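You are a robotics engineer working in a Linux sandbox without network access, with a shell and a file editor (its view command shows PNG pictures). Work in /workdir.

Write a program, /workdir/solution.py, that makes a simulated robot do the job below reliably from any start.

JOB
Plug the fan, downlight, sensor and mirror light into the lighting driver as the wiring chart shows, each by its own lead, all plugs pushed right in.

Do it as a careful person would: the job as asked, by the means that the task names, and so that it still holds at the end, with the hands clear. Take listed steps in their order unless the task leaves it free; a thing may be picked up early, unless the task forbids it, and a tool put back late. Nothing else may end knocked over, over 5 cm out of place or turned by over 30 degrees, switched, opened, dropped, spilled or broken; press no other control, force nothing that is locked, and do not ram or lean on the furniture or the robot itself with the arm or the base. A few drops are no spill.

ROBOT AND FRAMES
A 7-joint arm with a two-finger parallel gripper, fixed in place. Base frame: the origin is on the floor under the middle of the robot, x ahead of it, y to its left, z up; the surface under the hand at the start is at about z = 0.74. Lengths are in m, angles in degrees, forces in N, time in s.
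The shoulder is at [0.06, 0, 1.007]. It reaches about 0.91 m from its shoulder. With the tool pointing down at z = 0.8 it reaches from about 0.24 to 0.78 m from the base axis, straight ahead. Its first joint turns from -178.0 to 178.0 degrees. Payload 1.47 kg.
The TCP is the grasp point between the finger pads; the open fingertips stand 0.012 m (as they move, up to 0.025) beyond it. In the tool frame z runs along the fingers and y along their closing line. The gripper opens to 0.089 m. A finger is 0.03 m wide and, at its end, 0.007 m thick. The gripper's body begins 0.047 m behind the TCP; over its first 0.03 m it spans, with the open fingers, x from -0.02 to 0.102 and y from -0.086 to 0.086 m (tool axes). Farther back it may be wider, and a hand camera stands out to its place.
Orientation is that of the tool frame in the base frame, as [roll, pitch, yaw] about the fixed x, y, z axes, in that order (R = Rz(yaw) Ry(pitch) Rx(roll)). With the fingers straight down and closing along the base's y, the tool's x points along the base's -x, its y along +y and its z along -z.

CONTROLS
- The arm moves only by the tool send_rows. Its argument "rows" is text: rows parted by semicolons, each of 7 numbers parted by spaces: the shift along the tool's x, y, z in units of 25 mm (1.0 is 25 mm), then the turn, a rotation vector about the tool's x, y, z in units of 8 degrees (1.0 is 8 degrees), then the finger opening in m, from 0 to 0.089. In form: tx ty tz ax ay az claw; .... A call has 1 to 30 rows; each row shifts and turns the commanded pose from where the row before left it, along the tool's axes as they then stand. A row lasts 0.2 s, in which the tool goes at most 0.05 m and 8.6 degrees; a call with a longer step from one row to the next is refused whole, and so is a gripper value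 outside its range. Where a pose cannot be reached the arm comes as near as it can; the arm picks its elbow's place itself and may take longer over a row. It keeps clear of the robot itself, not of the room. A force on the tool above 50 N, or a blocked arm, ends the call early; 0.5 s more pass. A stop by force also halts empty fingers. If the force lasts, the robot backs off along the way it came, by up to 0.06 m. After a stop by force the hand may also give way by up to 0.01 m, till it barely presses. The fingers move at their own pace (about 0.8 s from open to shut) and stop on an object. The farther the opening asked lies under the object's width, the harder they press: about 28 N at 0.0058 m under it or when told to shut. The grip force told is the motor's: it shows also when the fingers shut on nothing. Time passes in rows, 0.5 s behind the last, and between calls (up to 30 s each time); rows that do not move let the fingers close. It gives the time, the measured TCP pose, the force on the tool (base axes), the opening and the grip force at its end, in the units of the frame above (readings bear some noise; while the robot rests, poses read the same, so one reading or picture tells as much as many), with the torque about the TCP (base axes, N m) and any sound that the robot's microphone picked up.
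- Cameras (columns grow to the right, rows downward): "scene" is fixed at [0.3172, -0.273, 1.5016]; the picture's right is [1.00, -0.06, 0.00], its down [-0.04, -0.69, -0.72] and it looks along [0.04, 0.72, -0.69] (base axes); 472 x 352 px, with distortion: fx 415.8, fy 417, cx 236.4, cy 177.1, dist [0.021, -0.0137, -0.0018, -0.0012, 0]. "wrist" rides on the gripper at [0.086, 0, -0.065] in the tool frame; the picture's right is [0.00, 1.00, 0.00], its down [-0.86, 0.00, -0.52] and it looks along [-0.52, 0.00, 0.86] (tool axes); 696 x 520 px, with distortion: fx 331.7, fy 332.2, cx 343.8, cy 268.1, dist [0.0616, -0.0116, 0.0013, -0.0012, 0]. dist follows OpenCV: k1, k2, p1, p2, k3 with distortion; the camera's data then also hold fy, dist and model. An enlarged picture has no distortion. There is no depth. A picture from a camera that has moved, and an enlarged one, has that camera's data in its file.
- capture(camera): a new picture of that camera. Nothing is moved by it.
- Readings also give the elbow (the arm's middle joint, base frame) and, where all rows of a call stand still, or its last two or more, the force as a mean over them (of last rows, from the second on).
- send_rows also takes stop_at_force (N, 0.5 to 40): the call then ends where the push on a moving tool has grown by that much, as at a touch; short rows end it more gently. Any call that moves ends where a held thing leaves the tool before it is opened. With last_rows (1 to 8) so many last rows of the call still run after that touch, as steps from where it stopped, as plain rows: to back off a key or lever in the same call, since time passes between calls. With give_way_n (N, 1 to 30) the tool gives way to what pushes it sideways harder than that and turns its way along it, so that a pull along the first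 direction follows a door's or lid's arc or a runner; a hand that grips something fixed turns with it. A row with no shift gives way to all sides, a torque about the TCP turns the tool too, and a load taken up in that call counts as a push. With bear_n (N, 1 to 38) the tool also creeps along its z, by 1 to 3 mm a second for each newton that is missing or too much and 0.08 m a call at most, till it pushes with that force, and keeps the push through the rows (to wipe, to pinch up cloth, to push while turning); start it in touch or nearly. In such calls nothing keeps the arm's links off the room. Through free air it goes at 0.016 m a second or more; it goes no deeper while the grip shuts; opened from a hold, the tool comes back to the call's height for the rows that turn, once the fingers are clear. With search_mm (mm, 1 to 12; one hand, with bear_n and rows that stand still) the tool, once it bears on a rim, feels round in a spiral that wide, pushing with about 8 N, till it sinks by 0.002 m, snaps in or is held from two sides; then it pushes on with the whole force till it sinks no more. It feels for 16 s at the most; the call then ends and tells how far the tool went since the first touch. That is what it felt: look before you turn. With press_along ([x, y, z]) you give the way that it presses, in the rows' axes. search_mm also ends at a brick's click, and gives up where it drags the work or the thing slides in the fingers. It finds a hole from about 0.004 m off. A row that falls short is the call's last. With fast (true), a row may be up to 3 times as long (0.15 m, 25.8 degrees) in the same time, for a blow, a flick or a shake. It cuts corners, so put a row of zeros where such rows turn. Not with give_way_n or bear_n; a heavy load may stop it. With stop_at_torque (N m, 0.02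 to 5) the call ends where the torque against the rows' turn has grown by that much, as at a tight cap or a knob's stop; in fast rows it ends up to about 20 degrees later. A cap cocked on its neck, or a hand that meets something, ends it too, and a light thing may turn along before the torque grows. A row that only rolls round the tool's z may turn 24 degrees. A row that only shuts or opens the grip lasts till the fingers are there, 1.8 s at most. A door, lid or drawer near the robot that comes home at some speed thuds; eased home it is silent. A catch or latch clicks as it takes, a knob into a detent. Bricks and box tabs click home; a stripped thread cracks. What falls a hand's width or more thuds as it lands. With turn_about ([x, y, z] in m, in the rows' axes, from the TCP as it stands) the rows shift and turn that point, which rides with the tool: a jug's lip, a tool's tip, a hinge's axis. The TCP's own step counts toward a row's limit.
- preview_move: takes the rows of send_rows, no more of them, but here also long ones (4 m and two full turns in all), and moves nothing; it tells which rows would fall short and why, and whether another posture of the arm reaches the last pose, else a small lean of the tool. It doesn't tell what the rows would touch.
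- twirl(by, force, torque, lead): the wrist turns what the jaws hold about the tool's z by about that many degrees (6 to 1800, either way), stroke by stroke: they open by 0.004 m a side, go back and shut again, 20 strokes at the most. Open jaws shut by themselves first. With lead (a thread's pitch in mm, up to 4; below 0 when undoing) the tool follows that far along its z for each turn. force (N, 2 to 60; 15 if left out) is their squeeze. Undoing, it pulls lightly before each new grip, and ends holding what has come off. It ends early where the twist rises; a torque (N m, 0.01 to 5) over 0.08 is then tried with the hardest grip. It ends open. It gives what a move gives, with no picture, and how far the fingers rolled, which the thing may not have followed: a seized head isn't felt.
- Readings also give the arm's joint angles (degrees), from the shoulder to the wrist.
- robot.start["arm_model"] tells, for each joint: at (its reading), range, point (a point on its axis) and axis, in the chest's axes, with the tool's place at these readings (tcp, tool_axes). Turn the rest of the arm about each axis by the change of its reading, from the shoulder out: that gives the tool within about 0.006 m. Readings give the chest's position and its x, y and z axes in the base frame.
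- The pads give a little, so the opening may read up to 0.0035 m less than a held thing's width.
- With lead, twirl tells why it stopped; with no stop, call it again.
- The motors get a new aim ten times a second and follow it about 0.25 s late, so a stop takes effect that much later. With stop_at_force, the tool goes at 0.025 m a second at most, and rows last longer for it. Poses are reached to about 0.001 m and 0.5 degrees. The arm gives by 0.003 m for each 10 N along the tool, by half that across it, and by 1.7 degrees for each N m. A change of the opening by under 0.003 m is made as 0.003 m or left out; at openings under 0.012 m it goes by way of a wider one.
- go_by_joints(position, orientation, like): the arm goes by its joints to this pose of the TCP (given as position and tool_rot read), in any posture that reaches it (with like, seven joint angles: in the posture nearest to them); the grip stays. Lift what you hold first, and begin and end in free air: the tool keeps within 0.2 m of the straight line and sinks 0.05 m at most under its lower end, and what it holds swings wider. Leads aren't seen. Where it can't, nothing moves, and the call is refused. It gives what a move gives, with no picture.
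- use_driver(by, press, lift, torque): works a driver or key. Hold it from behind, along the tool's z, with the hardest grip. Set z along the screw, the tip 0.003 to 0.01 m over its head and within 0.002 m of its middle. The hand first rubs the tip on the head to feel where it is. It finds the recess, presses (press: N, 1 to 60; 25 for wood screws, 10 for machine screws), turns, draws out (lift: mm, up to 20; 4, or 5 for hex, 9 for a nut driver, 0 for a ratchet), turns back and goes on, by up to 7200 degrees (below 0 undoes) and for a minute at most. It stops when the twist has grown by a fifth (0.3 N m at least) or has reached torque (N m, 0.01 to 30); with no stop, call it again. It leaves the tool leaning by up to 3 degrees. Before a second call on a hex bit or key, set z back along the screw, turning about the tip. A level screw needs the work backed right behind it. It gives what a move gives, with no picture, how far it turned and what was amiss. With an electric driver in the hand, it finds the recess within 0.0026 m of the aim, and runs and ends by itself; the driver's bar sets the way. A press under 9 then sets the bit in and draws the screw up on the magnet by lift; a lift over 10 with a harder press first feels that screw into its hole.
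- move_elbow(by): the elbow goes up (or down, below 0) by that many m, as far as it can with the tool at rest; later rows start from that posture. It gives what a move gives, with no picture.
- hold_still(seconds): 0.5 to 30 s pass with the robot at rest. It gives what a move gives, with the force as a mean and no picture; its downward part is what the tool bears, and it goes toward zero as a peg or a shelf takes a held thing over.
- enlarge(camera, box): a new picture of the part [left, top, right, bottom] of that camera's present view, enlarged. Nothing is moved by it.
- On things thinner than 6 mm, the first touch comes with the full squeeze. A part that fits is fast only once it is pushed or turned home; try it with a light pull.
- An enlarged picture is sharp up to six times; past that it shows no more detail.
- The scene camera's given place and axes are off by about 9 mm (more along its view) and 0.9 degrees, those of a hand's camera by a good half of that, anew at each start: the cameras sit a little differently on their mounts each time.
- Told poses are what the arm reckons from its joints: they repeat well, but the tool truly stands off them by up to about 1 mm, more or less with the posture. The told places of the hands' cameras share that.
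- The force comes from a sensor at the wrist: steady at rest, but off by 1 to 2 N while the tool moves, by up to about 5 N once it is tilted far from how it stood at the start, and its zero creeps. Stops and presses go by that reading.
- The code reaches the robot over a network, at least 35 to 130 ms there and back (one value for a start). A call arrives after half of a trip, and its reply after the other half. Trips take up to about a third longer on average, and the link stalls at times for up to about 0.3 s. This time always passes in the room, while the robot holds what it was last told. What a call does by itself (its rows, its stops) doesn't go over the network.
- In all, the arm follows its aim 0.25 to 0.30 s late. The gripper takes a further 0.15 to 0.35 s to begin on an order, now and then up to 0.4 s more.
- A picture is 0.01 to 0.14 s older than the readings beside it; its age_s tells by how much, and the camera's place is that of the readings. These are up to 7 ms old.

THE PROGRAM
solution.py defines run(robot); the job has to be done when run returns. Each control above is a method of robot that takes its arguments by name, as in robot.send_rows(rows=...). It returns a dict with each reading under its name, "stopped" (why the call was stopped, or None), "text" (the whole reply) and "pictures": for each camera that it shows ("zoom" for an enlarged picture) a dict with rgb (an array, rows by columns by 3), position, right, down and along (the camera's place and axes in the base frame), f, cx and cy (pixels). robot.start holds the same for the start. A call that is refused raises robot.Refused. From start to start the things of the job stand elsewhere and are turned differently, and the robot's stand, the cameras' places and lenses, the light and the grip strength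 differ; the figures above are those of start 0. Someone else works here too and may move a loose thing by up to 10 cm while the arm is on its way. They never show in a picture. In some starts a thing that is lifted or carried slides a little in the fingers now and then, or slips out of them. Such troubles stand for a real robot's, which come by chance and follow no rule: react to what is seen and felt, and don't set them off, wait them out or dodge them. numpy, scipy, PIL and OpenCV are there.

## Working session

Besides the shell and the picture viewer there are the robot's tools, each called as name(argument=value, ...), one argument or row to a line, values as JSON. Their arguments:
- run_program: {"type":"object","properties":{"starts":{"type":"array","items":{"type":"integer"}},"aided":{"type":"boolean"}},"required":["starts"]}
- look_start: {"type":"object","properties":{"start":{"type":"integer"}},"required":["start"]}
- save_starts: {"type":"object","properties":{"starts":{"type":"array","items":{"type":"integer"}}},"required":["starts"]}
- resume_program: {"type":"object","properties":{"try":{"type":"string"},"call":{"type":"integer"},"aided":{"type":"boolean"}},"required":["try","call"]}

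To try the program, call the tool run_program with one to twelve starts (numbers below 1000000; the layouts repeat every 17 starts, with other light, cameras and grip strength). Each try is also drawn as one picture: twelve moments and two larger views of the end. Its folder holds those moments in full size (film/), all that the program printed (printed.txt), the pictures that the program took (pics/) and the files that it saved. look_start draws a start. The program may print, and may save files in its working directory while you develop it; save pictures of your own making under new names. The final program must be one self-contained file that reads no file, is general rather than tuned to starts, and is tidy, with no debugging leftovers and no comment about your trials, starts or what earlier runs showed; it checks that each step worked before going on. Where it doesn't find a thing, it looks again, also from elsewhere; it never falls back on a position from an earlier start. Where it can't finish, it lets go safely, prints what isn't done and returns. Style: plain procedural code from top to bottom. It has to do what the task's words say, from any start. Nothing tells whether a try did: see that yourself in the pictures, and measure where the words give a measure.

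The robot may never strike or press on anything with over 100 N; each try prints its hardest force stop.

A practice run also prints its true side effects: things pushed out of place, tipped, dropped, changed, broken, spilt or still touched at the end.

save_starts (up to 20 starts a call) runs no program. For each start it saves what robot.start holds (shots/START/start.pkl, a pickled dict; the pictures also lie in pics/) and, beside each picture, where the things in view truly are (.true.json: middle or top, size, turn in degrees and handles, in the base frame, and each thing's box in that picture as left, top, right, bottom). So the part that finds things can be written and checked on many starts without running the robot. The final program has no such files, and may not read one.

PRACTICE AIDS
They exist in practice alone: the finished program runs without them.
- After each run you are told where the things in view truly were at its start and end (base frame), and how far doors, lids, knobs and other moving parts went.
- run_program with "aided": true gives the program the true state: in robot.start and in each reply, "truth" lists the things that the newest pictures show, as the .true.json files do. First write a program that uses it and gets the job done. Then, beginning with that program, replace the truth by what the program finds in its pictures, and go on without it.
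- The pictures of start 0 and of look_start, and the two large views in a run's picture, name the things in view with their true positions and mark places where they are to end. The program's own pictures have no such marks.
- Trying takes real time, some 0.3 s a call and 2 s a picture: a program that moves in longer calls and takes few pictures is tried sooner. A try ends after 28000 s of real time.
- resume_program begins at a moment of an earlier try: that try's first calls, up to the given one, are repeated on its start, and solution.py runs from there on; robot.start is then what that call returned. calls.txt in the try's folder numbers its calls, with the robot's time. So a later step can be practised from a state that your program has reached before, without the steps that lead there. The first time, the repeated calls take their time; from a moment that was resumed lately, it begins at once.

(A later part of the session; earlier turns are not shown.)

```bash
cd /workdir && sed -n 480,600p solution.py; echo ......; sed -n 795,1080p solution.py
```

```text
def survey(job):
    """Find the driver, measure the eight sockets and the hand camera's mount. Tells whether all were found."""
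    if not find_driver(job):
        return False
    pictures = []
    for shift in (0.0, 0.04, -0.04):
        for x, y, z, heading, pitch in SOCKET_VIEWS:
            pictures.append(look_from(job, (x, y + shift, z), (heading, pitch, 0.0))["told"])
        for with_ports in (False, True):
            groups = gather_holes(job, pictures, with_ports)
            error = calibrate(job, groups) if len(groups) >= 3 else np.inf
        if error < 1.0 and [s["is_port"] for s in job["sockets"]].count(True) == 4 and len(job["sockets"]) == 8:
            return True
    return False


# ---------------------------------------------------------------- the wiring chart

def lettering(patch, dark):
    """The word or digit in a patch, cut to its own bounds and scaled to one size; None if there is none."""
    ink = cv2.normalize(-patch if dark else patch, None, 0, 255, cv2.NORM_MINMAX).astype(np.uint8)
    mask = cv2.threshold(ink, 0, 1, cv2.THRESH_OTSU)[1]
    height, width = mask.shape
    letters = [(x, y, x + w, y + h) for x, y, w, h, _ in cv2.connectedComponentsWithStats(mask)[2][1:]
               if x > 0 and y > 0 and x + w < width and y + h < height and h > 0.25 * height]
    if not letters:
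        return None
    (left, top), (right, bottom) = np.min(letters, 0)[:2], np.max(letters, 0)[2:]
    size = (96 if dark else 16, 20)
    sign = cv2.resize(ink[top:bottom, left:right].astype(np.float32), size, interpolation=cv2.INTER_AREA)
    sign = cv2.GaussianBlur(sign, (0, 0), 1.0).ravel()
    return unit(sign - sign.mean())


def socket_labels(job, socket):
    """The lettering over a socket, as each picture of it shows it."""
    step, width = 0.0004, 0.030 if socket["is_port"] else 0.088
    points = grid(socket["at"] + [0, width / 2, 0.031], [0, -step, 0], [0, 0, -step], int(width / step), 62)
    labels = []
    for picture in socket["pictures"]:
        view = as_view(picture, job["frame"], job["mount"])
        patch, inside = sample(view, grey(view), points)
        labels.append(lettering(patch, not socket["is_port"]) if inside.all() else None)
    return [label for label in labels if label is not None]


def chart_rows(job, view):
    """For each colour, the digit to the left of its bar on the chart and the word to the right; None if not in view."""
    bars = {}
    for colour in HUES:
        count, parts, stats, _ = cv2.connectedComponentsWithStats(np.uint8(colours_in(job, view) == colour))
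        if count < 2:
            return None
        pixels = np.argwhere(parts == 1 + stats[1:, cv2.CC_STAT_AREA].argmax())[:, ::-1].astype(float)
        middle = pixels.mean(0)
        way = np.linalg.svd(pixels - middle, full_matrices=False)[2][0]
        ends = middle + np.percentile((pixels - middle) @ way, [0.5, 99.5])[:, None] * way
        bars[colour] = ends[np.argsort(-rays(view, ends)[:, 1])]
    order = sorted(bars, key=lambda colour: -rays(view, bars[colour].mean(0))[2])
    sheet = np.array([[(0, row), (1, row)] for row in range(len(order))], float).reshape(-1, 2)
    to_picture = cv2.findHomography(sheet, np.concatenate([bars[colour] for colour in order]))[0]
    if to_picture is None:
        return None

    def patch(left, right, row):
        spots = np.stack(np.meshgrid(np.arange(left, right, 0.004), row + np.arange(-0.55, 0.27, 0.012)), -1)
        pixels = cv2.perspectiveTransform(spots, to_picture).astype(np.float32)
        return cv2.remap(grey(view), pixels, None, cv2.INTER_CUBIC)

    rows = {colour: (lettering(patch(-0.30, -0.04, row), False), lettering(patch(1.03, 1.90, row), True))
            for row, colour in enumerate(order)}
    return None if any(sign is None for pair in rows.values() for sign in pair) else rows


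def match_chart(job, rows, spare):
    """For each colour, the port and the fitting's socket whose labels its row of the chart repeats; None if in doubt.

    Of either kind, that many labels may stay unclear and be told by the others."""
    wiring = {colour: [] for colour in rows}
    for side, is_port in enumerate((True, False)):
        sockets = [s for s in job["sockets"] if s["is_port"] == is_port]
        labels = [socket_labels(job, s) for s in sockets]
        likeness = np.array([[max([label @ row[side] for label in seen], default=0.0) for seen in labels]
                             for row in rows.values()])
        chosen = linear_sum_assignment(-likeness)[1]
        if sum(alike[k] < max(0.6, alike.max()) for alike, k in zip(likeness, chosen)) > spare:
            return None
        for colour, k in zip(rows, chosen):
            wiring[colour].append(sockets[k])
    return wiring


def read_chart(job):
    """Note each colour's port and its fitting's socket. In doubt it looks again at the chart and at the labels.

    Tells whether the chart was read."""
    for y, heading in ((0.0, -10.0), (0.12, -25.0), (-0.12, 5.0), (0.12, 0.0), (-0.12, -25.0)):
        rows = chart_rows(job, look_from(job, (-0.08 - abs(y) / 2, y, 0.36), (heading, 33.0, 0.0)))
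        job["wiring"] = rows and match_chart(job, rows, 1 if y else 0)
        if job["wiring"]:
            return True
        for socket in job["sockets"]:
            view = look_at(job, socket["at"] + [0, 0, 0.035], socket["at"] + [-0.15, y / 3, 0.14])
            socket["pictures"].append(view["told"])
    return False


# ---------------------------------------------------------------- the leads and their plugs

def plug_axes(angles):
    """A plug's axes, x toward its pin, from its heading, its pin's rise and its roll in degrees."""
    return Rotation.from_euler("ZYX", [angles[0], -angles[1], angles[2]], degrees=True).as_matrix()


def table_map(job, views, points):
    """The marks of a flat grid of points, each from the view that sees it most nearly from above."""
    marks, nearest = np.full(points.shape[:2], HIDDEN, np.uint8), np.full(points.shape[:2], np.inf)
    plug_corners = np.array(list(itertools.product((0.0, -0.032), (-0.009, 0.009), (-0.009, 0.009))))
    for view in views:
        shown = colours_in(job, view).copy()
......
def along_cable(points, source):
    """How far along their lead the points are from the source; stretches that are covered are bridged."""
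    tree = cKDTree(points[:, :2])
    bridges = minimum_spanning_tree(tree.sparse_distance_matrix(tree, 0.09))
    links = bridges.maximum(tree.sparse_distance_matrix(tree, 0.007))
    gap, nearest = tree.query(source[:2])
    return gap + dijkstra(links, directed=False, indices=nearest)


def read_map(job, marks, points):
    """Note the leads' points on the map, as rows of x, y, z and colour, and for each lead: its loose plugs, the one
    nearest to the boxes or the edge first, its cable, how far along it each point is from the nearest loose plug,
    and whether its other end hangs over the table's edge."""
    shown = (marks < DARK)[::2, ::2]
    job["points"], job["leads"] = np.column_stack([points[::2, ::2][shown], marks[::2, ::2][shown]]), {}
    for colour in job["wiring"]:
        cable, seats = job["points"][job["points"][:, 3] == colour, :3], filled_seats(job, colour)
        spots = [middle for middle, _ in plugs_on_map(marks, points, colour) if middle[0] > TABLE_FRONT - 0.005]
        spots = sorted(spots[:2 - len(seats)], key=lambda spot: -abs(spot[0] + 0.18))
        if not len(cable):
            lengths = np.zeros(0)
        elif spots:
            lengths = np.min([along_cable(cable, spot) for spot in spots], 0)
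        elif seats:
            lengths = LEAD_LENGTH - along_cable(cable, seats[0])
        else:
            far_end = cable[np.nan_to_num(along_cable(cable, cable.mean(0)), posinf=0).argmax()]
            lengths = along_cable(cable, far_end)
        cable, lengths = cable[np.isfinite(lengths)], lengths[np.isfinite(lengths)]
        hangs = len(spots) == 1 and lengths.max() < 0.7 * LEAD_LENGTH and cable[:, 0].min() < TABLE_FRONT + 0.01
        job["leads"][colour] = {"spots": spots, "cable": cable, "hangs": hangs,
                                "lengths": lengths if seats else np.minimum(lengths, LEAD_LENGTH - lengths)}


# ---------------------------------------------------------------- choosing a grip

def fixed_points(job, middle):
    """Points near there on the boxes, on the fans, domes and tubes on top of them, and on the plugs that are in."""
    plain = [(0.0, z) for z in np.arange(0, 0.071, 0.005)] + [(x, 0.071) for x in np.arange(0, 0.1, 0.005)]
    tall = ([(x, 0.080) for x in np.arange(0.008, 0.03, 0.005)] + [(0.032, z) for z in np.arange(0.08, 0.118, 0.005)]
            + [(x, 0.117) for x in np.arange(0.032, 0.1, 0.005)])
    boxes = [(x, y, z) for y in np.arange(middle[1] - 0.13, middle[1] + 0.13, 0.005)
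             for x, z in plain + (tall if abs(y) > DRIVER_TOP[1] / 2 + 0.03 else [])]
    halves = [PLUG_HALF[1]] * 6 + [CABLE_WIDTH] * 2 + [CABLE_WIDTH / 2] * 3
    plugs = [socket["at"] + [-out, y * half, z * half] for socket in job["sockets"] if socket["plugged"]
             for out, half in zip(np.arange(0.005, 0.06, 0.005), halves)
             for y, z in itertools.product((-1, 1), repeat=2)]
    return np.array(boxes + plugs)


def hand_gaps(position, angles, opening, points, wanted=False):
    """How far each point is from the hand; below 0 inside it, and between its fingers unless it is wanted there."""
    local = (points - position) @ tool_axes(*angles)
    x, y, up = local[:, 0], np.abs(local[:, 1]) - opening / 2, FINGERTIP - local[:, 2]
    gaps = np.full(len(points), np.inf)
    for above, front, back, side in HAND:
        across = np.maximum(y - side, np.where(wanted, -y, -1.0))
        outside = np.stack([np.maximum(front - x, x - back), across, above - up])
        gaps = np.minimum(gaps, np.linalg.norm(np.maximum(outside, 0), axis=0) + np.minimum(outside.max(0), 0))
    return gaps


def clear_way(job, start, end):
    """Whether the hand keeps off what is fixed on a straight move from one pose to another."""
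    poses = zip(np.linspace(start[0], end[0], 9)[1:], np.linspace(start[1], end[1], 9)[1:])
    return all(hand_gaps(*pose, AJAR, fixed_points(job, pose[0])).min() > 0.001 for pose in poses)


def wrist_strain(job, position, angles):
    """How far the last joint would be past its end if the elbow didn't give way. It counts more near the robot."""
    nearness = max(0.45 / np.linalg.norm((position - shoulder(job))[:2]), 1.0)
    return max(0.0, abs(angles[0] - azimuth(job, position) + 180.0) - 175.0) * nearness ** 2


def grip_choices(leans, rolls, backs, openings, floors):
    """All grips with these leans and rolls of the hand, shifts toward the cable, openings and fingertip heights.

    The turn is the hand's heading less the plug's: at -180 the camera is on the pin's side."""
    choices = []
    for turn, lean, roll in itertools.product((0, -180, -360), leans, rolls):
        for back, opening, floor in itertools.product(backs, openings, floors):
            cost = abs(lean) / 12 + abs(roll) / 8 + (turn == -180)
            cost += abs(back - backs[0]) * 100 + (openings[0] - opening) * 100
            choices.append({"turn": turn, "lean": lean, "roll": roll, "back": back, "opening": opening,
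                            "floor": floor, "cost": cost})
    return choices


def place_grip(thing, grip):
    """The grip's TCP and angles on a thing, and how far the fingertips then pass the thing's middle."""
    flip = -1 if grip["turn"] == -180 else 1
    angles = np.array([thing["angles"][0] + grip["turn"], flip * grip["lean"], flip * grip["roll"]], float)
    axes = tool_axes(*angles)
    droop = FINGER_WIDTH / 2 * abs(axes[2, 0]) + (grip["opening"] / 2 + FINGER_END) * abs(axes[2, 1])
    beyond = min(0.006, (thing["at"][2] - grip["floor"] - droop) / -axes[2, 2])
    position = thing["at"] - plug_axes(thing["angles"])[:, 0] * grip["back"] + axes[:, 2] * (beyond - FINGERTIP)
    return {**grip, "position": position, "angles": angles, "beyond": beyond}


def clear_grips(job, thing, obstacles, choices, least_beyond):
    """Those of the grips on a thing that keep the hand off what is fixed and off the other leads, the best first.

    Grips that are like one that has been tried at this place come later."""
    fixed, grips = fixed_points(job, thing["at"]), []
    obstacles = obstacles[np.linalg.norm(obstacles[:, :2] - thing["at"][:2], axis=1) < 0.07]
    for grip in (place_grip(thing, choice) for choice in choices):
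        pose = grip["position"], grip["angles"]
        if grip["beyond"] < least_beyond or wrist_strain(job, *pose) > MOST_STRAIN:
            continue
        raised = obstacles[obstacles[:, 2] > grip["floor"] - 0.0005]
        weights = np.where(raised[:, 2] > grip["floor"] + 0.018, 0.3, 1.0)
        gaps = hand_gaps(*pose, grip["opening"], raised[:, :3], raised[:, 3] == WANTED)
        touch = weights @ np.clip(0.0025 - gaps, 0, 0.006) / 0.03
        if touch < 1 and hand_gaps(*pose, grip["opening"], fixed).min() > 0.002:
            grip["cost"] += 3 * touch + 200 * max(0.0, 0.005 - grip["beyond"]) + wrist_strain(job, *pose) / 30
            grip["cost"] += 4 * sum(np.exp(-(np.linalg.norm(pose[0] - tried) / 0.005) ** 2) for tried in job["grips"])
            grips.append(grip)
    return sorted(grips, key=lambda grip: grip["cost"])


def best_of_each_posture(grips):
    """The first of the grips for each turn, lean and roll of the hand."""
    postures = {}
    for grip in grips:
        postures.setdefault((grip["turn"], grip["lean"], grip["roll"]), grip)
    return list(postures.values())


def other_than(plug, points):
    """The lead points that aren't the plug's own body or the start of its own cable."""
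    local = (points[:, :3] - plug["at"]) @ plug_axes([*plug["angles"][:2], 0])
    own = (points[:, 3] == plug["colour"]) & (np.abs(local[:, 0] + 0.012) < 0.033) & (np.abs(local[:, 1]) < 0.0115)
    return points[~own]


def way_into(grip):
    """The poses by which the hand comes into a grip: high over it, just short of it, and the grip's own."""
    short = grip["position"] - 0.075 * tool_axes(*grip["angles"])[:, 2]
    return [(position, grip["angles"]) for position in (np.array([*short[:2], TRAVEL_HEIGHT]), short, grip["position"])]


def carrying_way(start, end):
    """The poses by which a plug goes up, clear of the boxes, over, and down to a pose."""
    (first, first_angles), (last, last_angles) = start, end
    return [(np.array([first[0], first[1], CARRY_HEIGHT]), first_angles),
            (np.array([min(first[0], -0.06), first[1], CARRY_HEIGHT]), first_angles),
            (np.array([min(last[0], -0.06), last[1], CARRY_HEIGHT]), last_angles), end]


def can_carry(job, grip, end):
    """Whether the arm can get into a grip, and from there over to a pose."""
    return within_reach(job, way_into(grip) + carrying_way((grip["position"], grip["angles"]), end))


def seated_pose(plug, grip, socket, roll):
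    """The TCP and angles at which the held plug is right in the socket, rolled by that much about its pin."""
    aim = Rotation.from_euler("x", roll, degrees=True).as_matrix() @ plug_axes([*plug["angles"][:2], grip["roll"]]).T
    position = seat(socket) + aim @ (grip["position"] - plug["at"])
    return position, tool_angles(aim @ tool_axes(*grip["angles"]), grip["turn"])


def grip_for_plugging(job, plug, points, socket):
    """A grip in which the plug can be picked up and pushed into the socket; None if there is none."""
    choices = grip_choices(leans=(0, 10, 20), rolls=(0, 8, -8, 15, -15), backs=(0.007, 0.003, 0.012, 0.017),
                           openings=(AJAR, 0.02), floors=(0.001, 0.0048))
    fixed, plans, postures = fixed_points(job, socket["at"]), [], set()
    for grip in clear_grips(job, plug, other_than(plug, points), choices, 0.0005):
        for roll in (0,) if socket["is_port"] else (0, 15, -15):
            posture, seated = (grip["turn"], grip["lean"], grip["roll"], roll), seated_pose(plug, grip, socket, roll)
            strain = wrist_strain(job, *seated)
            if posture not in postures and strain < MOST_STRAIN and hand_gaps(*seated, AJAR, fixed).min() > 0.002:
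                postures.add(posture)
                plans.append((grip["cost"] + abs(roll) / 10 + strain / 30, {**grip, "socket_roll": roll}, seated))
    for _, grip, seated in sorted(plans, key=lambda plan: plan[0])[:30]:
        if can_carry(job, grip, (seated[0] + [0.008, 0, 0], seated[1])):
            return grip
    return None


def crowding(job, colour, spot, places):
    """How bad each place is for the plug at the spot: near other leads, the boxes or the edge, or too far off."""
    points = job["points"]
    own = np.flatnonzero(points[:, 3] == colour)
    others = np.delete(points, own[along_cable(points[own], spot) < 0.16], 0) if len(own) else points
    room = cKDTree(others[:, :2]).query(places[:, :2])[0]
    way = np.linalg.norm((places - spot)[:, :2], axis=1)
    costs = 0.15 * way + np.maximum(0.04 - way, 0) - np.minimum(room, 0.04)
    costs += 0.5 * np.maximum(np.abs(places[:, 0] + 0.145) - 0.035, 0)
    for socket in job["wiring"][colour]:
        costs += socket["plugged"] * np.maximum(np.linalg.norm(places - socket["at"], axis=1) - 0.65 * LEAD_LENGTH, 0)
    return costs


def laying_pose(thing, grip, place, turn):
    """The TCP and angles that lay the held thing down at a place, turned by that much."""
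    swing = Rotation.from_euler("z", turn, degrees=True).as_matrix()
    return place + swing @ (grip["position"] - thing["at"]), grip["angles"] + [turn, 0, 0]


def where_to_lay(job, plug, grip):
    """The pose in which to lay a gripped plug down in the open, if possible turned toward the boxes."""
    places = np.array([[*plug["at"][:2], PLUG_HALF[2]] + distance * level(heading)
                       for distance in (0.03, 0.06, 0.09, 0.12, 0.15) for heading in range(0, 360, 20)])
    costs = crowding(job, plug["colour"], plug["at"], places)
    toward_boxes = -float(np.clip(plug["angles"][0], -45, 45))
    for k, turn in itertools.product(np.argsort(costs)[:10], (toward_boxes, 0.0)):
        position, angles = pose = laying_pose(plug, grip, places[k], turn)
        if clear_way(job, (position + [0, 0, 0.05], angles), pose) and can_carry(job, grip, pose):
            return pose
    return None


def best_hold(job, points, colour, cable, costs):
    """The best place among the lead points for gripping that colour's cable, with its grips; None if there is none.

    The costs tell how unsuited each of the cable's points on the map is."""
    choices = grip_choices(leans=(0, 12, -12), rolls=(0, 10, -10), backs=(0,), openings=(AJAR, 0.016), floors=(-0.002,))
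    own = points[(points[:, 3] == colour) & (points[:, 0] > TABLE_FRONT + 0.005), :3]
    costs, best = costs[cKDTree(cable[:, :2]).query(own[:, :2])[1]], {"cost": 12.0}
    while len(own) and costs.min() < best["cost"]:
        cost, apart = costs.min(), np.linalg.norm(own - own[costs.argmin()], axis=1)
        costs[apart < 0.006] = np.inf
        middle, patch = own[apart < 0.005].mean(0), own[apart < 0.01, :2] - own[apart < 0.01, :2].mean(0)
        along, across = np.linalg.svd(patch)[2]
        if len(patch) >= 8 and np.abs(patch @ across).max() < 0.005:
            hold, marked = {"at": middle, "angles": np.array([bearing(along) % 180, 0, 0])}, points.copy()
            marked[(points[:, 3] == colour) & (np.linalg.norm(points[:, :3] - middle, axis=1) < 0.022), 3] = WANTED
            grips = clear_grips(job, hold, marked, choices, 0.0005)
            if grips and cost + grips[0]["cost"] < best["cost"]:
                best = {**hold, "grips": grips, "cost": cost + grips[0]["cost"]}
    return best if "grips" in best else None


def places_to_lay_out(job, colour, hold, legs):
    """The best places for the hold on a lead, with their costs and its legs' headings, to put its plugs in the open."""
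    choices = np.meshgrid(np.arange(-0.25, -0.08, 0.02), np.arange(-0.44, 0.41, 0.02), np.arange(-105, 106, 15))
    x, y, headings = (part.ravel() for part in choices)
    ends = x + 1j * y
    landing = np.array([leg + along + 1j * aside for leg in legs for along in (-0.01, 0.015)
                        for aside in np.linspace(-0.025, 0.025, 5) * len(legs)])
    landings = ends[:, None] + np.exp(1j * np.radians(headings))[:, None] * landing
    points = job["points"]
    others = np.append(points[points[:, 3] != colour, :2], [[1.0, 0.0]], 0)
    room = cKDTree(others).query(np.stack([landings.real, landings.imag], -1), distance_upper_bound=0.03)[0]
    costs = (4 * np.maximum(1 - room / 0.03, 0) + 40 * np.maximum(np.abs(landings.real + 0.155) - 0.035, 0)).mean(1)
    goal = np.mean([socket["at"] for socket in empty_sockets(job, colour)], 0)
    costs += 3 * np.abs(landings.imag.mean(1) - goal[1]) + 0.3 * (headings * azimuth(job, goal) > 0)
    costs += np.abs(headings) / 300
    swings = np.angle(ends - complex(*shoulder(job)[:2]), deg=True)
    elbows = bearing(job["frame"][1][:, 0]) + swings + (swings - azimuth(job, hold["at"])) / 4
    costs += 0.1 * np.maximum(elbows - MOST_SWING, 0)                   # on a long swing the elbow runs ahead
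    for filled in filled_seats(job, colour):
        costs += 30 * np.maximum(np.hypot(x - filled[0], y - filled[1]) - 0.8 * (LEAD_LENGTH - legs[0]), 0)
    return [(costs[k], np.array([x[k], y[k], 0.0]), headings[k]) for k in np.argsort(costs)[:40]]


def laying_out_way(job, colour, grip, legs, end, heading, angles):
    """The poses by which a lead is lifted till its plugs hang, taken over, and laid out to the end, plugs first."""
    start, short, long, ahead = grip["position"], min(legs), max(legs), level(heading)
    top, first, last = long + 0.09 + FINGERTIP, end + (long + 0.02) * ahead, end + (short + 0.02) * ahead
    way = [start + [0, 0, 0.03], [min(start[0], -0.13), start[1], top / 2],
           [-0.14, np.clip(start[1], -0.33, 0.22), top], first + [0, 0, top], first + [0, 0, top - 0.06]]
    for swing, spare in zip(np.radians([0, 22, 45, 68, 87]), (0.02, 0.005, -0.005, 0.0, 0.02)):
        way.append(last - (short + spare) * np.sin(swing) * ahead + [0, 0, FINGERTIP + (short + spare) * np.cos(swing)])
    way = np.array(way)
    for filled in filled_seats(job, colour):
        slack = max(0.85 * (LEAD_LENGTH - long), np.linalg.norm(way[0] - filled))
        way = filled + (way - filled) * np.minimum(1, slack / np.linalg.norm(way - filled, axis=1, keepdims=True))
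    return [(position, grip["angles"] if k < 3 else angles) for k, position in enumerate(way)]


def plan_laying_out(job, colour, hold, legs, heading):
    """A grip on the hold and the way on from it, for a lead whose legs now have that heading; None if there is none."""
    plans = []
    for cost, end, new_heading in places_to_lay_out(job, colour, hold, legs):
        for grip, whole in itertools.product(best_of_each_posture(hold["grips"]), (0, 360, -360)):
            turn = wrap(new_heading - heading) + whole
            angles = grip["angles"] + [turn, 0, 0]
            strain = max(wrist_strain(job, end + reach * level(new_heading), angles) for reach in (0, max(legs)))
            if strain < 30:
                plans.append((cost + grip["cost"] + strain / 20 + abs(turn) / 400, grip, end, new_heading, angles))
    plans.sort(key=lambda plan: plan[0])
    for _, grip, end, new_heading, angles in (plans[int(k ** 1.8)] for k in range(int(len(plans) ** (1 / 1.8)))):
        way = laying_out_way(job, colour, grip, legs, end, new_heading, angles)
        if within_reach(job, way_into(grip) + way):
            return grip, way
```

```bash
cd /workdir && sed -n 1080,1330p solution.py; cp solution.py dev/solution_045.py; cp -r src src_045; md5sum solution.py
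```

```text
            return grip, way
    return None


# ---------------------------------------------------------------- handling the plugs

def rise(job):
    """Go straight up, if the tool is too low to travel."""
    position = tool_pose(job)[0]
    if position[2] < TRAVEL_HEIGHT:
        move(job, [position[0], position[1], TRAVEL_HEIGHT])


def let_go(job, opening=AJAR):
    """Open the fingers and draw them back along their own length."""
    set_claw(job, opening)
    position, angles = tool_pose(job)
    move(job, position - 0.05 * tool_axes(*angles)[:, 2], step=0.01, stop_at_force=SNAG_FORCE)
    rise(job)
    job["claw"] = AJAR


def reach_for(job, grip):
    """Bring the hand over a grip."""
    job["claw"] = grip["opening"]
    return all(move(job, *pose) for pose in way_into(grip)[:2])


def close_on(job, grip, least, most):
    """Lower the hand gently into a grip and shut it. Unless it then holds something of that width, it lets go."""
    job["grips"].append(grip["position"])
    move(job, grip["position"] - 0.04 * tool_axes(*grip["angles"])[:, 2], grip["angles"], step=0.02)
    move(job, grip["position"], grip["angles"], step=0.004, stop_at_force=TOUCH_FORCE)
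    short = np.linalg.norm(tool_pose(job)[0] - grip["position"])
    allowed = np.clip(grip["beyond"] + 0.001, 0.002, 0.0055) - min(grip["floor"], 0)
    held = short < allowed and least < set_claw(job, 0.0) < most
    if not held:
        let_go(job, grip["opening"])
    return held


def still_there(job, plug):
    """Whether the hand camera shows the plug where it was measured."""
    view = look(job)
    body = grid([-0.011, -0.004, 0], [0.002, 0, 0], [0, 0.002, 0], 12, 5)
    marks = colours_at(job, view, plug["at"] + body @ plug_axes(plug["angles"]).T)
    return np.sum(marks == plug["colour"]) >= 3 * np.sum(marks == BARE)


def pick_up(job, plug, grip):
    """Grip the plug, provided that it still lies where it was measured."""
    widest = 0.0205 if abs(plug["angles"][2]) > 12 else 0.0175
    if reach_for(job, grip) and still_there(job, plug) and close_on(job, grip, 0.012, widest):
        grip["position"], grip["angles"] = tool_pose(job)
        return True
    rise(job)
    return False


def haul(job, position, angles=None):
    """Move slowly with a lead in the hand: on after a passing tug, but not if the lead stays caught or slips out."""
    before = np.array(job["reading"]["contact_force"])
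    for _ in range(3):
        if move(job, position, angles, step=0.02, stop_at_force=SNAG_FORCE):
            return True
        reading = job["reading"]
        if "force" not in str(reading["stopped"]) or np.linalg.norm(reading["contact_force"] - before) > 2:
            break
    return False


def carry(job, position, angles):
    """Take the held plug up, over and down to a pose."""
    return all(haul(job, *pose) for pose in carrying_way(tool_pose(job), (position, angles)))


def lay_down(job, height):
    """Lower what the hand holds till it touches or the TCP is at that height, and let go.

    From high up it first comes in from the table's edge, since a hanging lead falls aside as it is lowered."""
    position, angles = tool_pose(job)
    first = max(position[0], TABLE_FRONT / 2) if position[2] > height + 0.04 else position[0]
    for x in np.arange(first, first - 0.1, -0.02):
        if clear_way(job, ([x, *position[1:]], angles), ([x, position[1], height], angles)):
            haul(job, [x, *position[1:]])
            move(job, [*tool_pose(job)[0][:2], height], step=0.004, stop_at_force=TOUCH_FORCE)
            break
    let_go(job)


def press(job, force, rows, **options):
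    """Bear on the socket with that force."""
    ahead = [float(part) for part in tool_axes(*tool_pose(job)[1])[0]]
    send(job, [[0, 0, 0, 0, 0, 0, job["claw"]]] * rows, bear_n=force, press_along=ahead, **options)


def push_home(job, position, angles):
    """Push the held plug into its socket, feeling for the hole if need be. Tells whether it snapped in."""
    job["heard"] = ""
    move(job, position + [0.004, 0, 0], angles, step=0.001, stop_at_force=5)
    for search in (0, 4, 7):
        if (search and "snap" in job["heard"]) or job["reading"]["grip_width"] < 0.01:
            break
        if search:
            press(job, 20, 3, search_mm=search)
        press(job, PUSH_FORCE + search, 8)
        press(job, 1, 6)
    off = tool_pose(job)[0] - position
    return "snap" in job["heard"] and "pop" not in job["heard"] and np.linalg.norm(off[1:]) < 0.012


def plug_in(job, sighting):
    """Pick the plug up and put it into its socket; if it won't go in, lay it down again. Tells whether it tried."""
    plug, socket = sighting["plug"], sighting["socket"]
    grip = plug and grip_for_plugging(job, plug, sighting["near"], socket)
    if not grip:
        return False
    if not pick_up(job, plug, grip):
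        return True
    position, angles = seated_pose(plug, grip, socket, grip["socket_roll"])
    table_level = grip["position"][2] - plug["at"][2] + PLUG_HALF[2]
    if (plug["at"] + plug_axes(plug["angles"])[:, 0] * (PLUG_HALF[0] + PIN_LENGTH))[0] > -0.002:
        haul(job, grip["position"] - level(plug["angles"][0]) * 0.015)
    if carry(job, position - [0.03, 0, 0], angles) and haul(job, position - [0.018, 0, 0], angles):
        if push_home(job, position, angles):
            socket["plugged"] = True
            let_go(job)
            return True
        move(job, tool_pose(job)[0] - [0.03, 0, 0], step=0.003, stop_at_force=25)
        laying = where_to_lay(job, {**plug, "at": seat(socket), "angles": np.zeros(3)},
                              {**grip, "position": position, "angles": angles})
        if laying is not None:
            carry(job, laying[0] + [0, 0, 0.02], laying[1])
    lay_down(job, table_level)
    return True


def press_in(job, colour, socket):
    """Measure a plug that has been put in, and push it home again if a pull on its lead has drawn it back.

    If in doubt it is pushed once. Tells whether the plug was left alone."""
    views, enlarged = look_closely(job, socket["at"] + [-0.008, 0, 0.008])
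    aligned = align_on_label(socket, enlarged)
    plug = fit_plug(job, enlarged, colour, seat(socket), np.zeros(3))
    sure = aligned and plug["fit"] > 0.6
    if plug["fit"] <= 0.6:
        plug["at"], plug["angles"] = seat(socket), np.zeros(3)
    socket["stands_out"] = seat(socket)[0] - plug["at"][0] > (MOST_GAP if sure else 2 * MOST_GAP)
    if socket["presses"] >= (3 if socket["stands_out"] else 0 if sure else 1):
        return True
    socket["presses"] += 1
    others = {**job, "sockets": [other for other in job["sockets"] if other is not socket]}
    grip = grip_for_plugging(others, plug, lead_points(job, views, plug["at"], 0.06), socket)
    if grip and pick_up(job, plug, grip):
        press(job, PUSH_FORCE, 8)
        press(job, 1, 6)
        let_go(job)
    return False


def shift_plug(job, sighting):
    """Take an awkward plug by any part of its body, and lay it in the open. Tells whether it tried."""
    plug = sighting["plug"]
    if plug is None:
        return False
    choices = grip_choices(leans=(0, 15, -15), rolls=(0, 10, -10, 20, -20, 28, -28),
                           backs=(0.004, -0.005, 0.013, -0.014, 0.021, -0.022),
                           openings=(AJAR, 0.019), floors=(0.001, 0.0048))
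    grips = clear_grips(job, plug, other_than(plug, sighting["near"]), choices, -0.002)
    for grip in best_of_each_posture(grips)[:6]:
        laying = within_reach(job, way_into(grip)) and where_to_lay(job, plug, grip)
        if laying:
            if pick_up(job, plug, grip):
                position, angles = grip["position"], grip["angles"]
                drawn_out = position - level(plug["angles"][0]) * np.sign(grip["back"]) * 0.035 + [0, 0, 0.003]
                if abs(grip["back"]) > 0.01 and clear_way(job, (position, angles), (drawn_out, angles)):
                    haul(job, drawn_out)
                carry(job, laying[0] + [0, 0, 0.02], laying[1])
                lay_down(job, laying[0][2])
            return True
    return False


def lay_out(job, colour):
    """Lift a lead by its cable, off and from under the others, and lay it on top with its plugs in the open.

    A lead with both plugs loose is taken by its middle, else near the loose plug. Tells whether it tried."""
    cable, lengths = job["leads"][colour]["cable"], job["leads"][colour]["lengths"]
    whole = not filled_seats(job, colour)
    if len(cable) < 20:
        return False
    costs = 60 * np.abs(lengths - LEAD_LENGTH / 2) if whole else 20 * np.abs(lengths - 0.09) + 20 * (lengths < 0.035)
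    costs += sum(4 * np.exp(-(np.linalg.norm((cable - tried)[:, :2], axis=1) / 0.025) ** 2) for tried in job["holds"])
    rough = best_hold(job, job["points"] - [0, 0, 0.004, 0], colour, cable, costs)
    spot = rough["at"] if rough else cable[costs.argmin()]
    job["holds"].append(spot)
    views, _ = look_closely(job, spot)
    near = np.concatenate([lead_points(job, views, spot, 0.07), pins_and_boots(job, views[-1], spot)])
    hold = best_hold(job, near, colour, cable, costs + 20 * (np.abs(cable - spot)[:, :2].max(1) > 0.04))
    if hold is None:
        return False
    apart = np.linalg.norm((cable - hold["at"])[:, :2], axis=1)
    length = lengths[apart.argmin()]
    legs = [length - 0.017, LEAD_LENGTH - length - 0.017] if whole else [length]
    heading = hold["angles"][0] + 90 * whole
    toward_plugs = cable[(apart < apart.min() + 0.1) & (lengths <= length)].mean(0) - hold["at"]
    heading += 180 * (toward_plugs @ level(heading) < 0)
    plan = plan_laying_out(job, colour, hold, legs, heading)
    if plan is None:
        return False
    grip, way = plan
    if reach_for(job, grip) and close_on(job, grip, 0.0022, 0.006):
        set_claw(job, CABLE_WIDTH / 2)                  # the hardest grip would squeeze the cable out at the fingertips
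        if all(haul(job, *pose) for pose in way):
            job["on_top"] = colour
        lay_down(job, FINGERTIP + CABLE_WIDTH / 2)
    rise(job)
    return True


# ---------------------------------------------------------------- what to do next

def lies_badly(job, colour):
    """Whether a loose plug of that lead is hidden, or the whole lead lies near the boxes or under a lead that is in.

    A lead that hangs over the table's edge doesn't count: it is safer to plug in its other end first."""
    spots, points = job["leads"][colour]["spots"], job["points"]
    if len(spots) < len(empty_sockets(job, colour)):
        return not job["leads"][colour]["hangs"]
    if filled_seats(job, colour):
        return False
    foremost = max(spot[0] for spot in spots)
    if job["on_top"] == colour:
        return foremost > -0.06
    tied = points[np.isin(points[:, 3], [other for other in job["wiring"] if filled_seats(job, other)]), :2]
    return foremost > -0.11 or cKDTree(points[points[:, 3] == colour, :2]).query(tied)[0].min(initial=1) < 0.012


def hindrance(job, colour):
    """How far this lead, once it is plugged in, would lie over the other loose leads toward their middles."""
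    left, right = (socket["at"][:2] for socket in job["wiring"][colour])
    bend = (left + right) / 2 - [np.sqrt(max(LEAD_LENGTH ** 2 - np.sum((left - right) ** 2), 0)) / 2, 0]
    course = cKDTree(np.concatenate([np.linspace(end, bend, 40) for end in (left, right)]))
    others = [lead for other, lead in job["leads"].items() if other != colour and empty_sockets(job, other)]
    covered = [lead["lengths"][course.query(lead["cable"][:, :2])[0] < 0.02].max(initial=0) for lead in others]
    return sum((2 * length / LEAD_LENGTH) ** 2 for length in covered)


def next_lead(job):
    """The lead to work on: one that is begun, else the handiest and least hindering. One that keeps failing waits."""
    colours = [colour for colour in job["wiring"] if empty_sockets(job, colour)]
6678e1db8d039f61459f0a033b564739  solution.py
```

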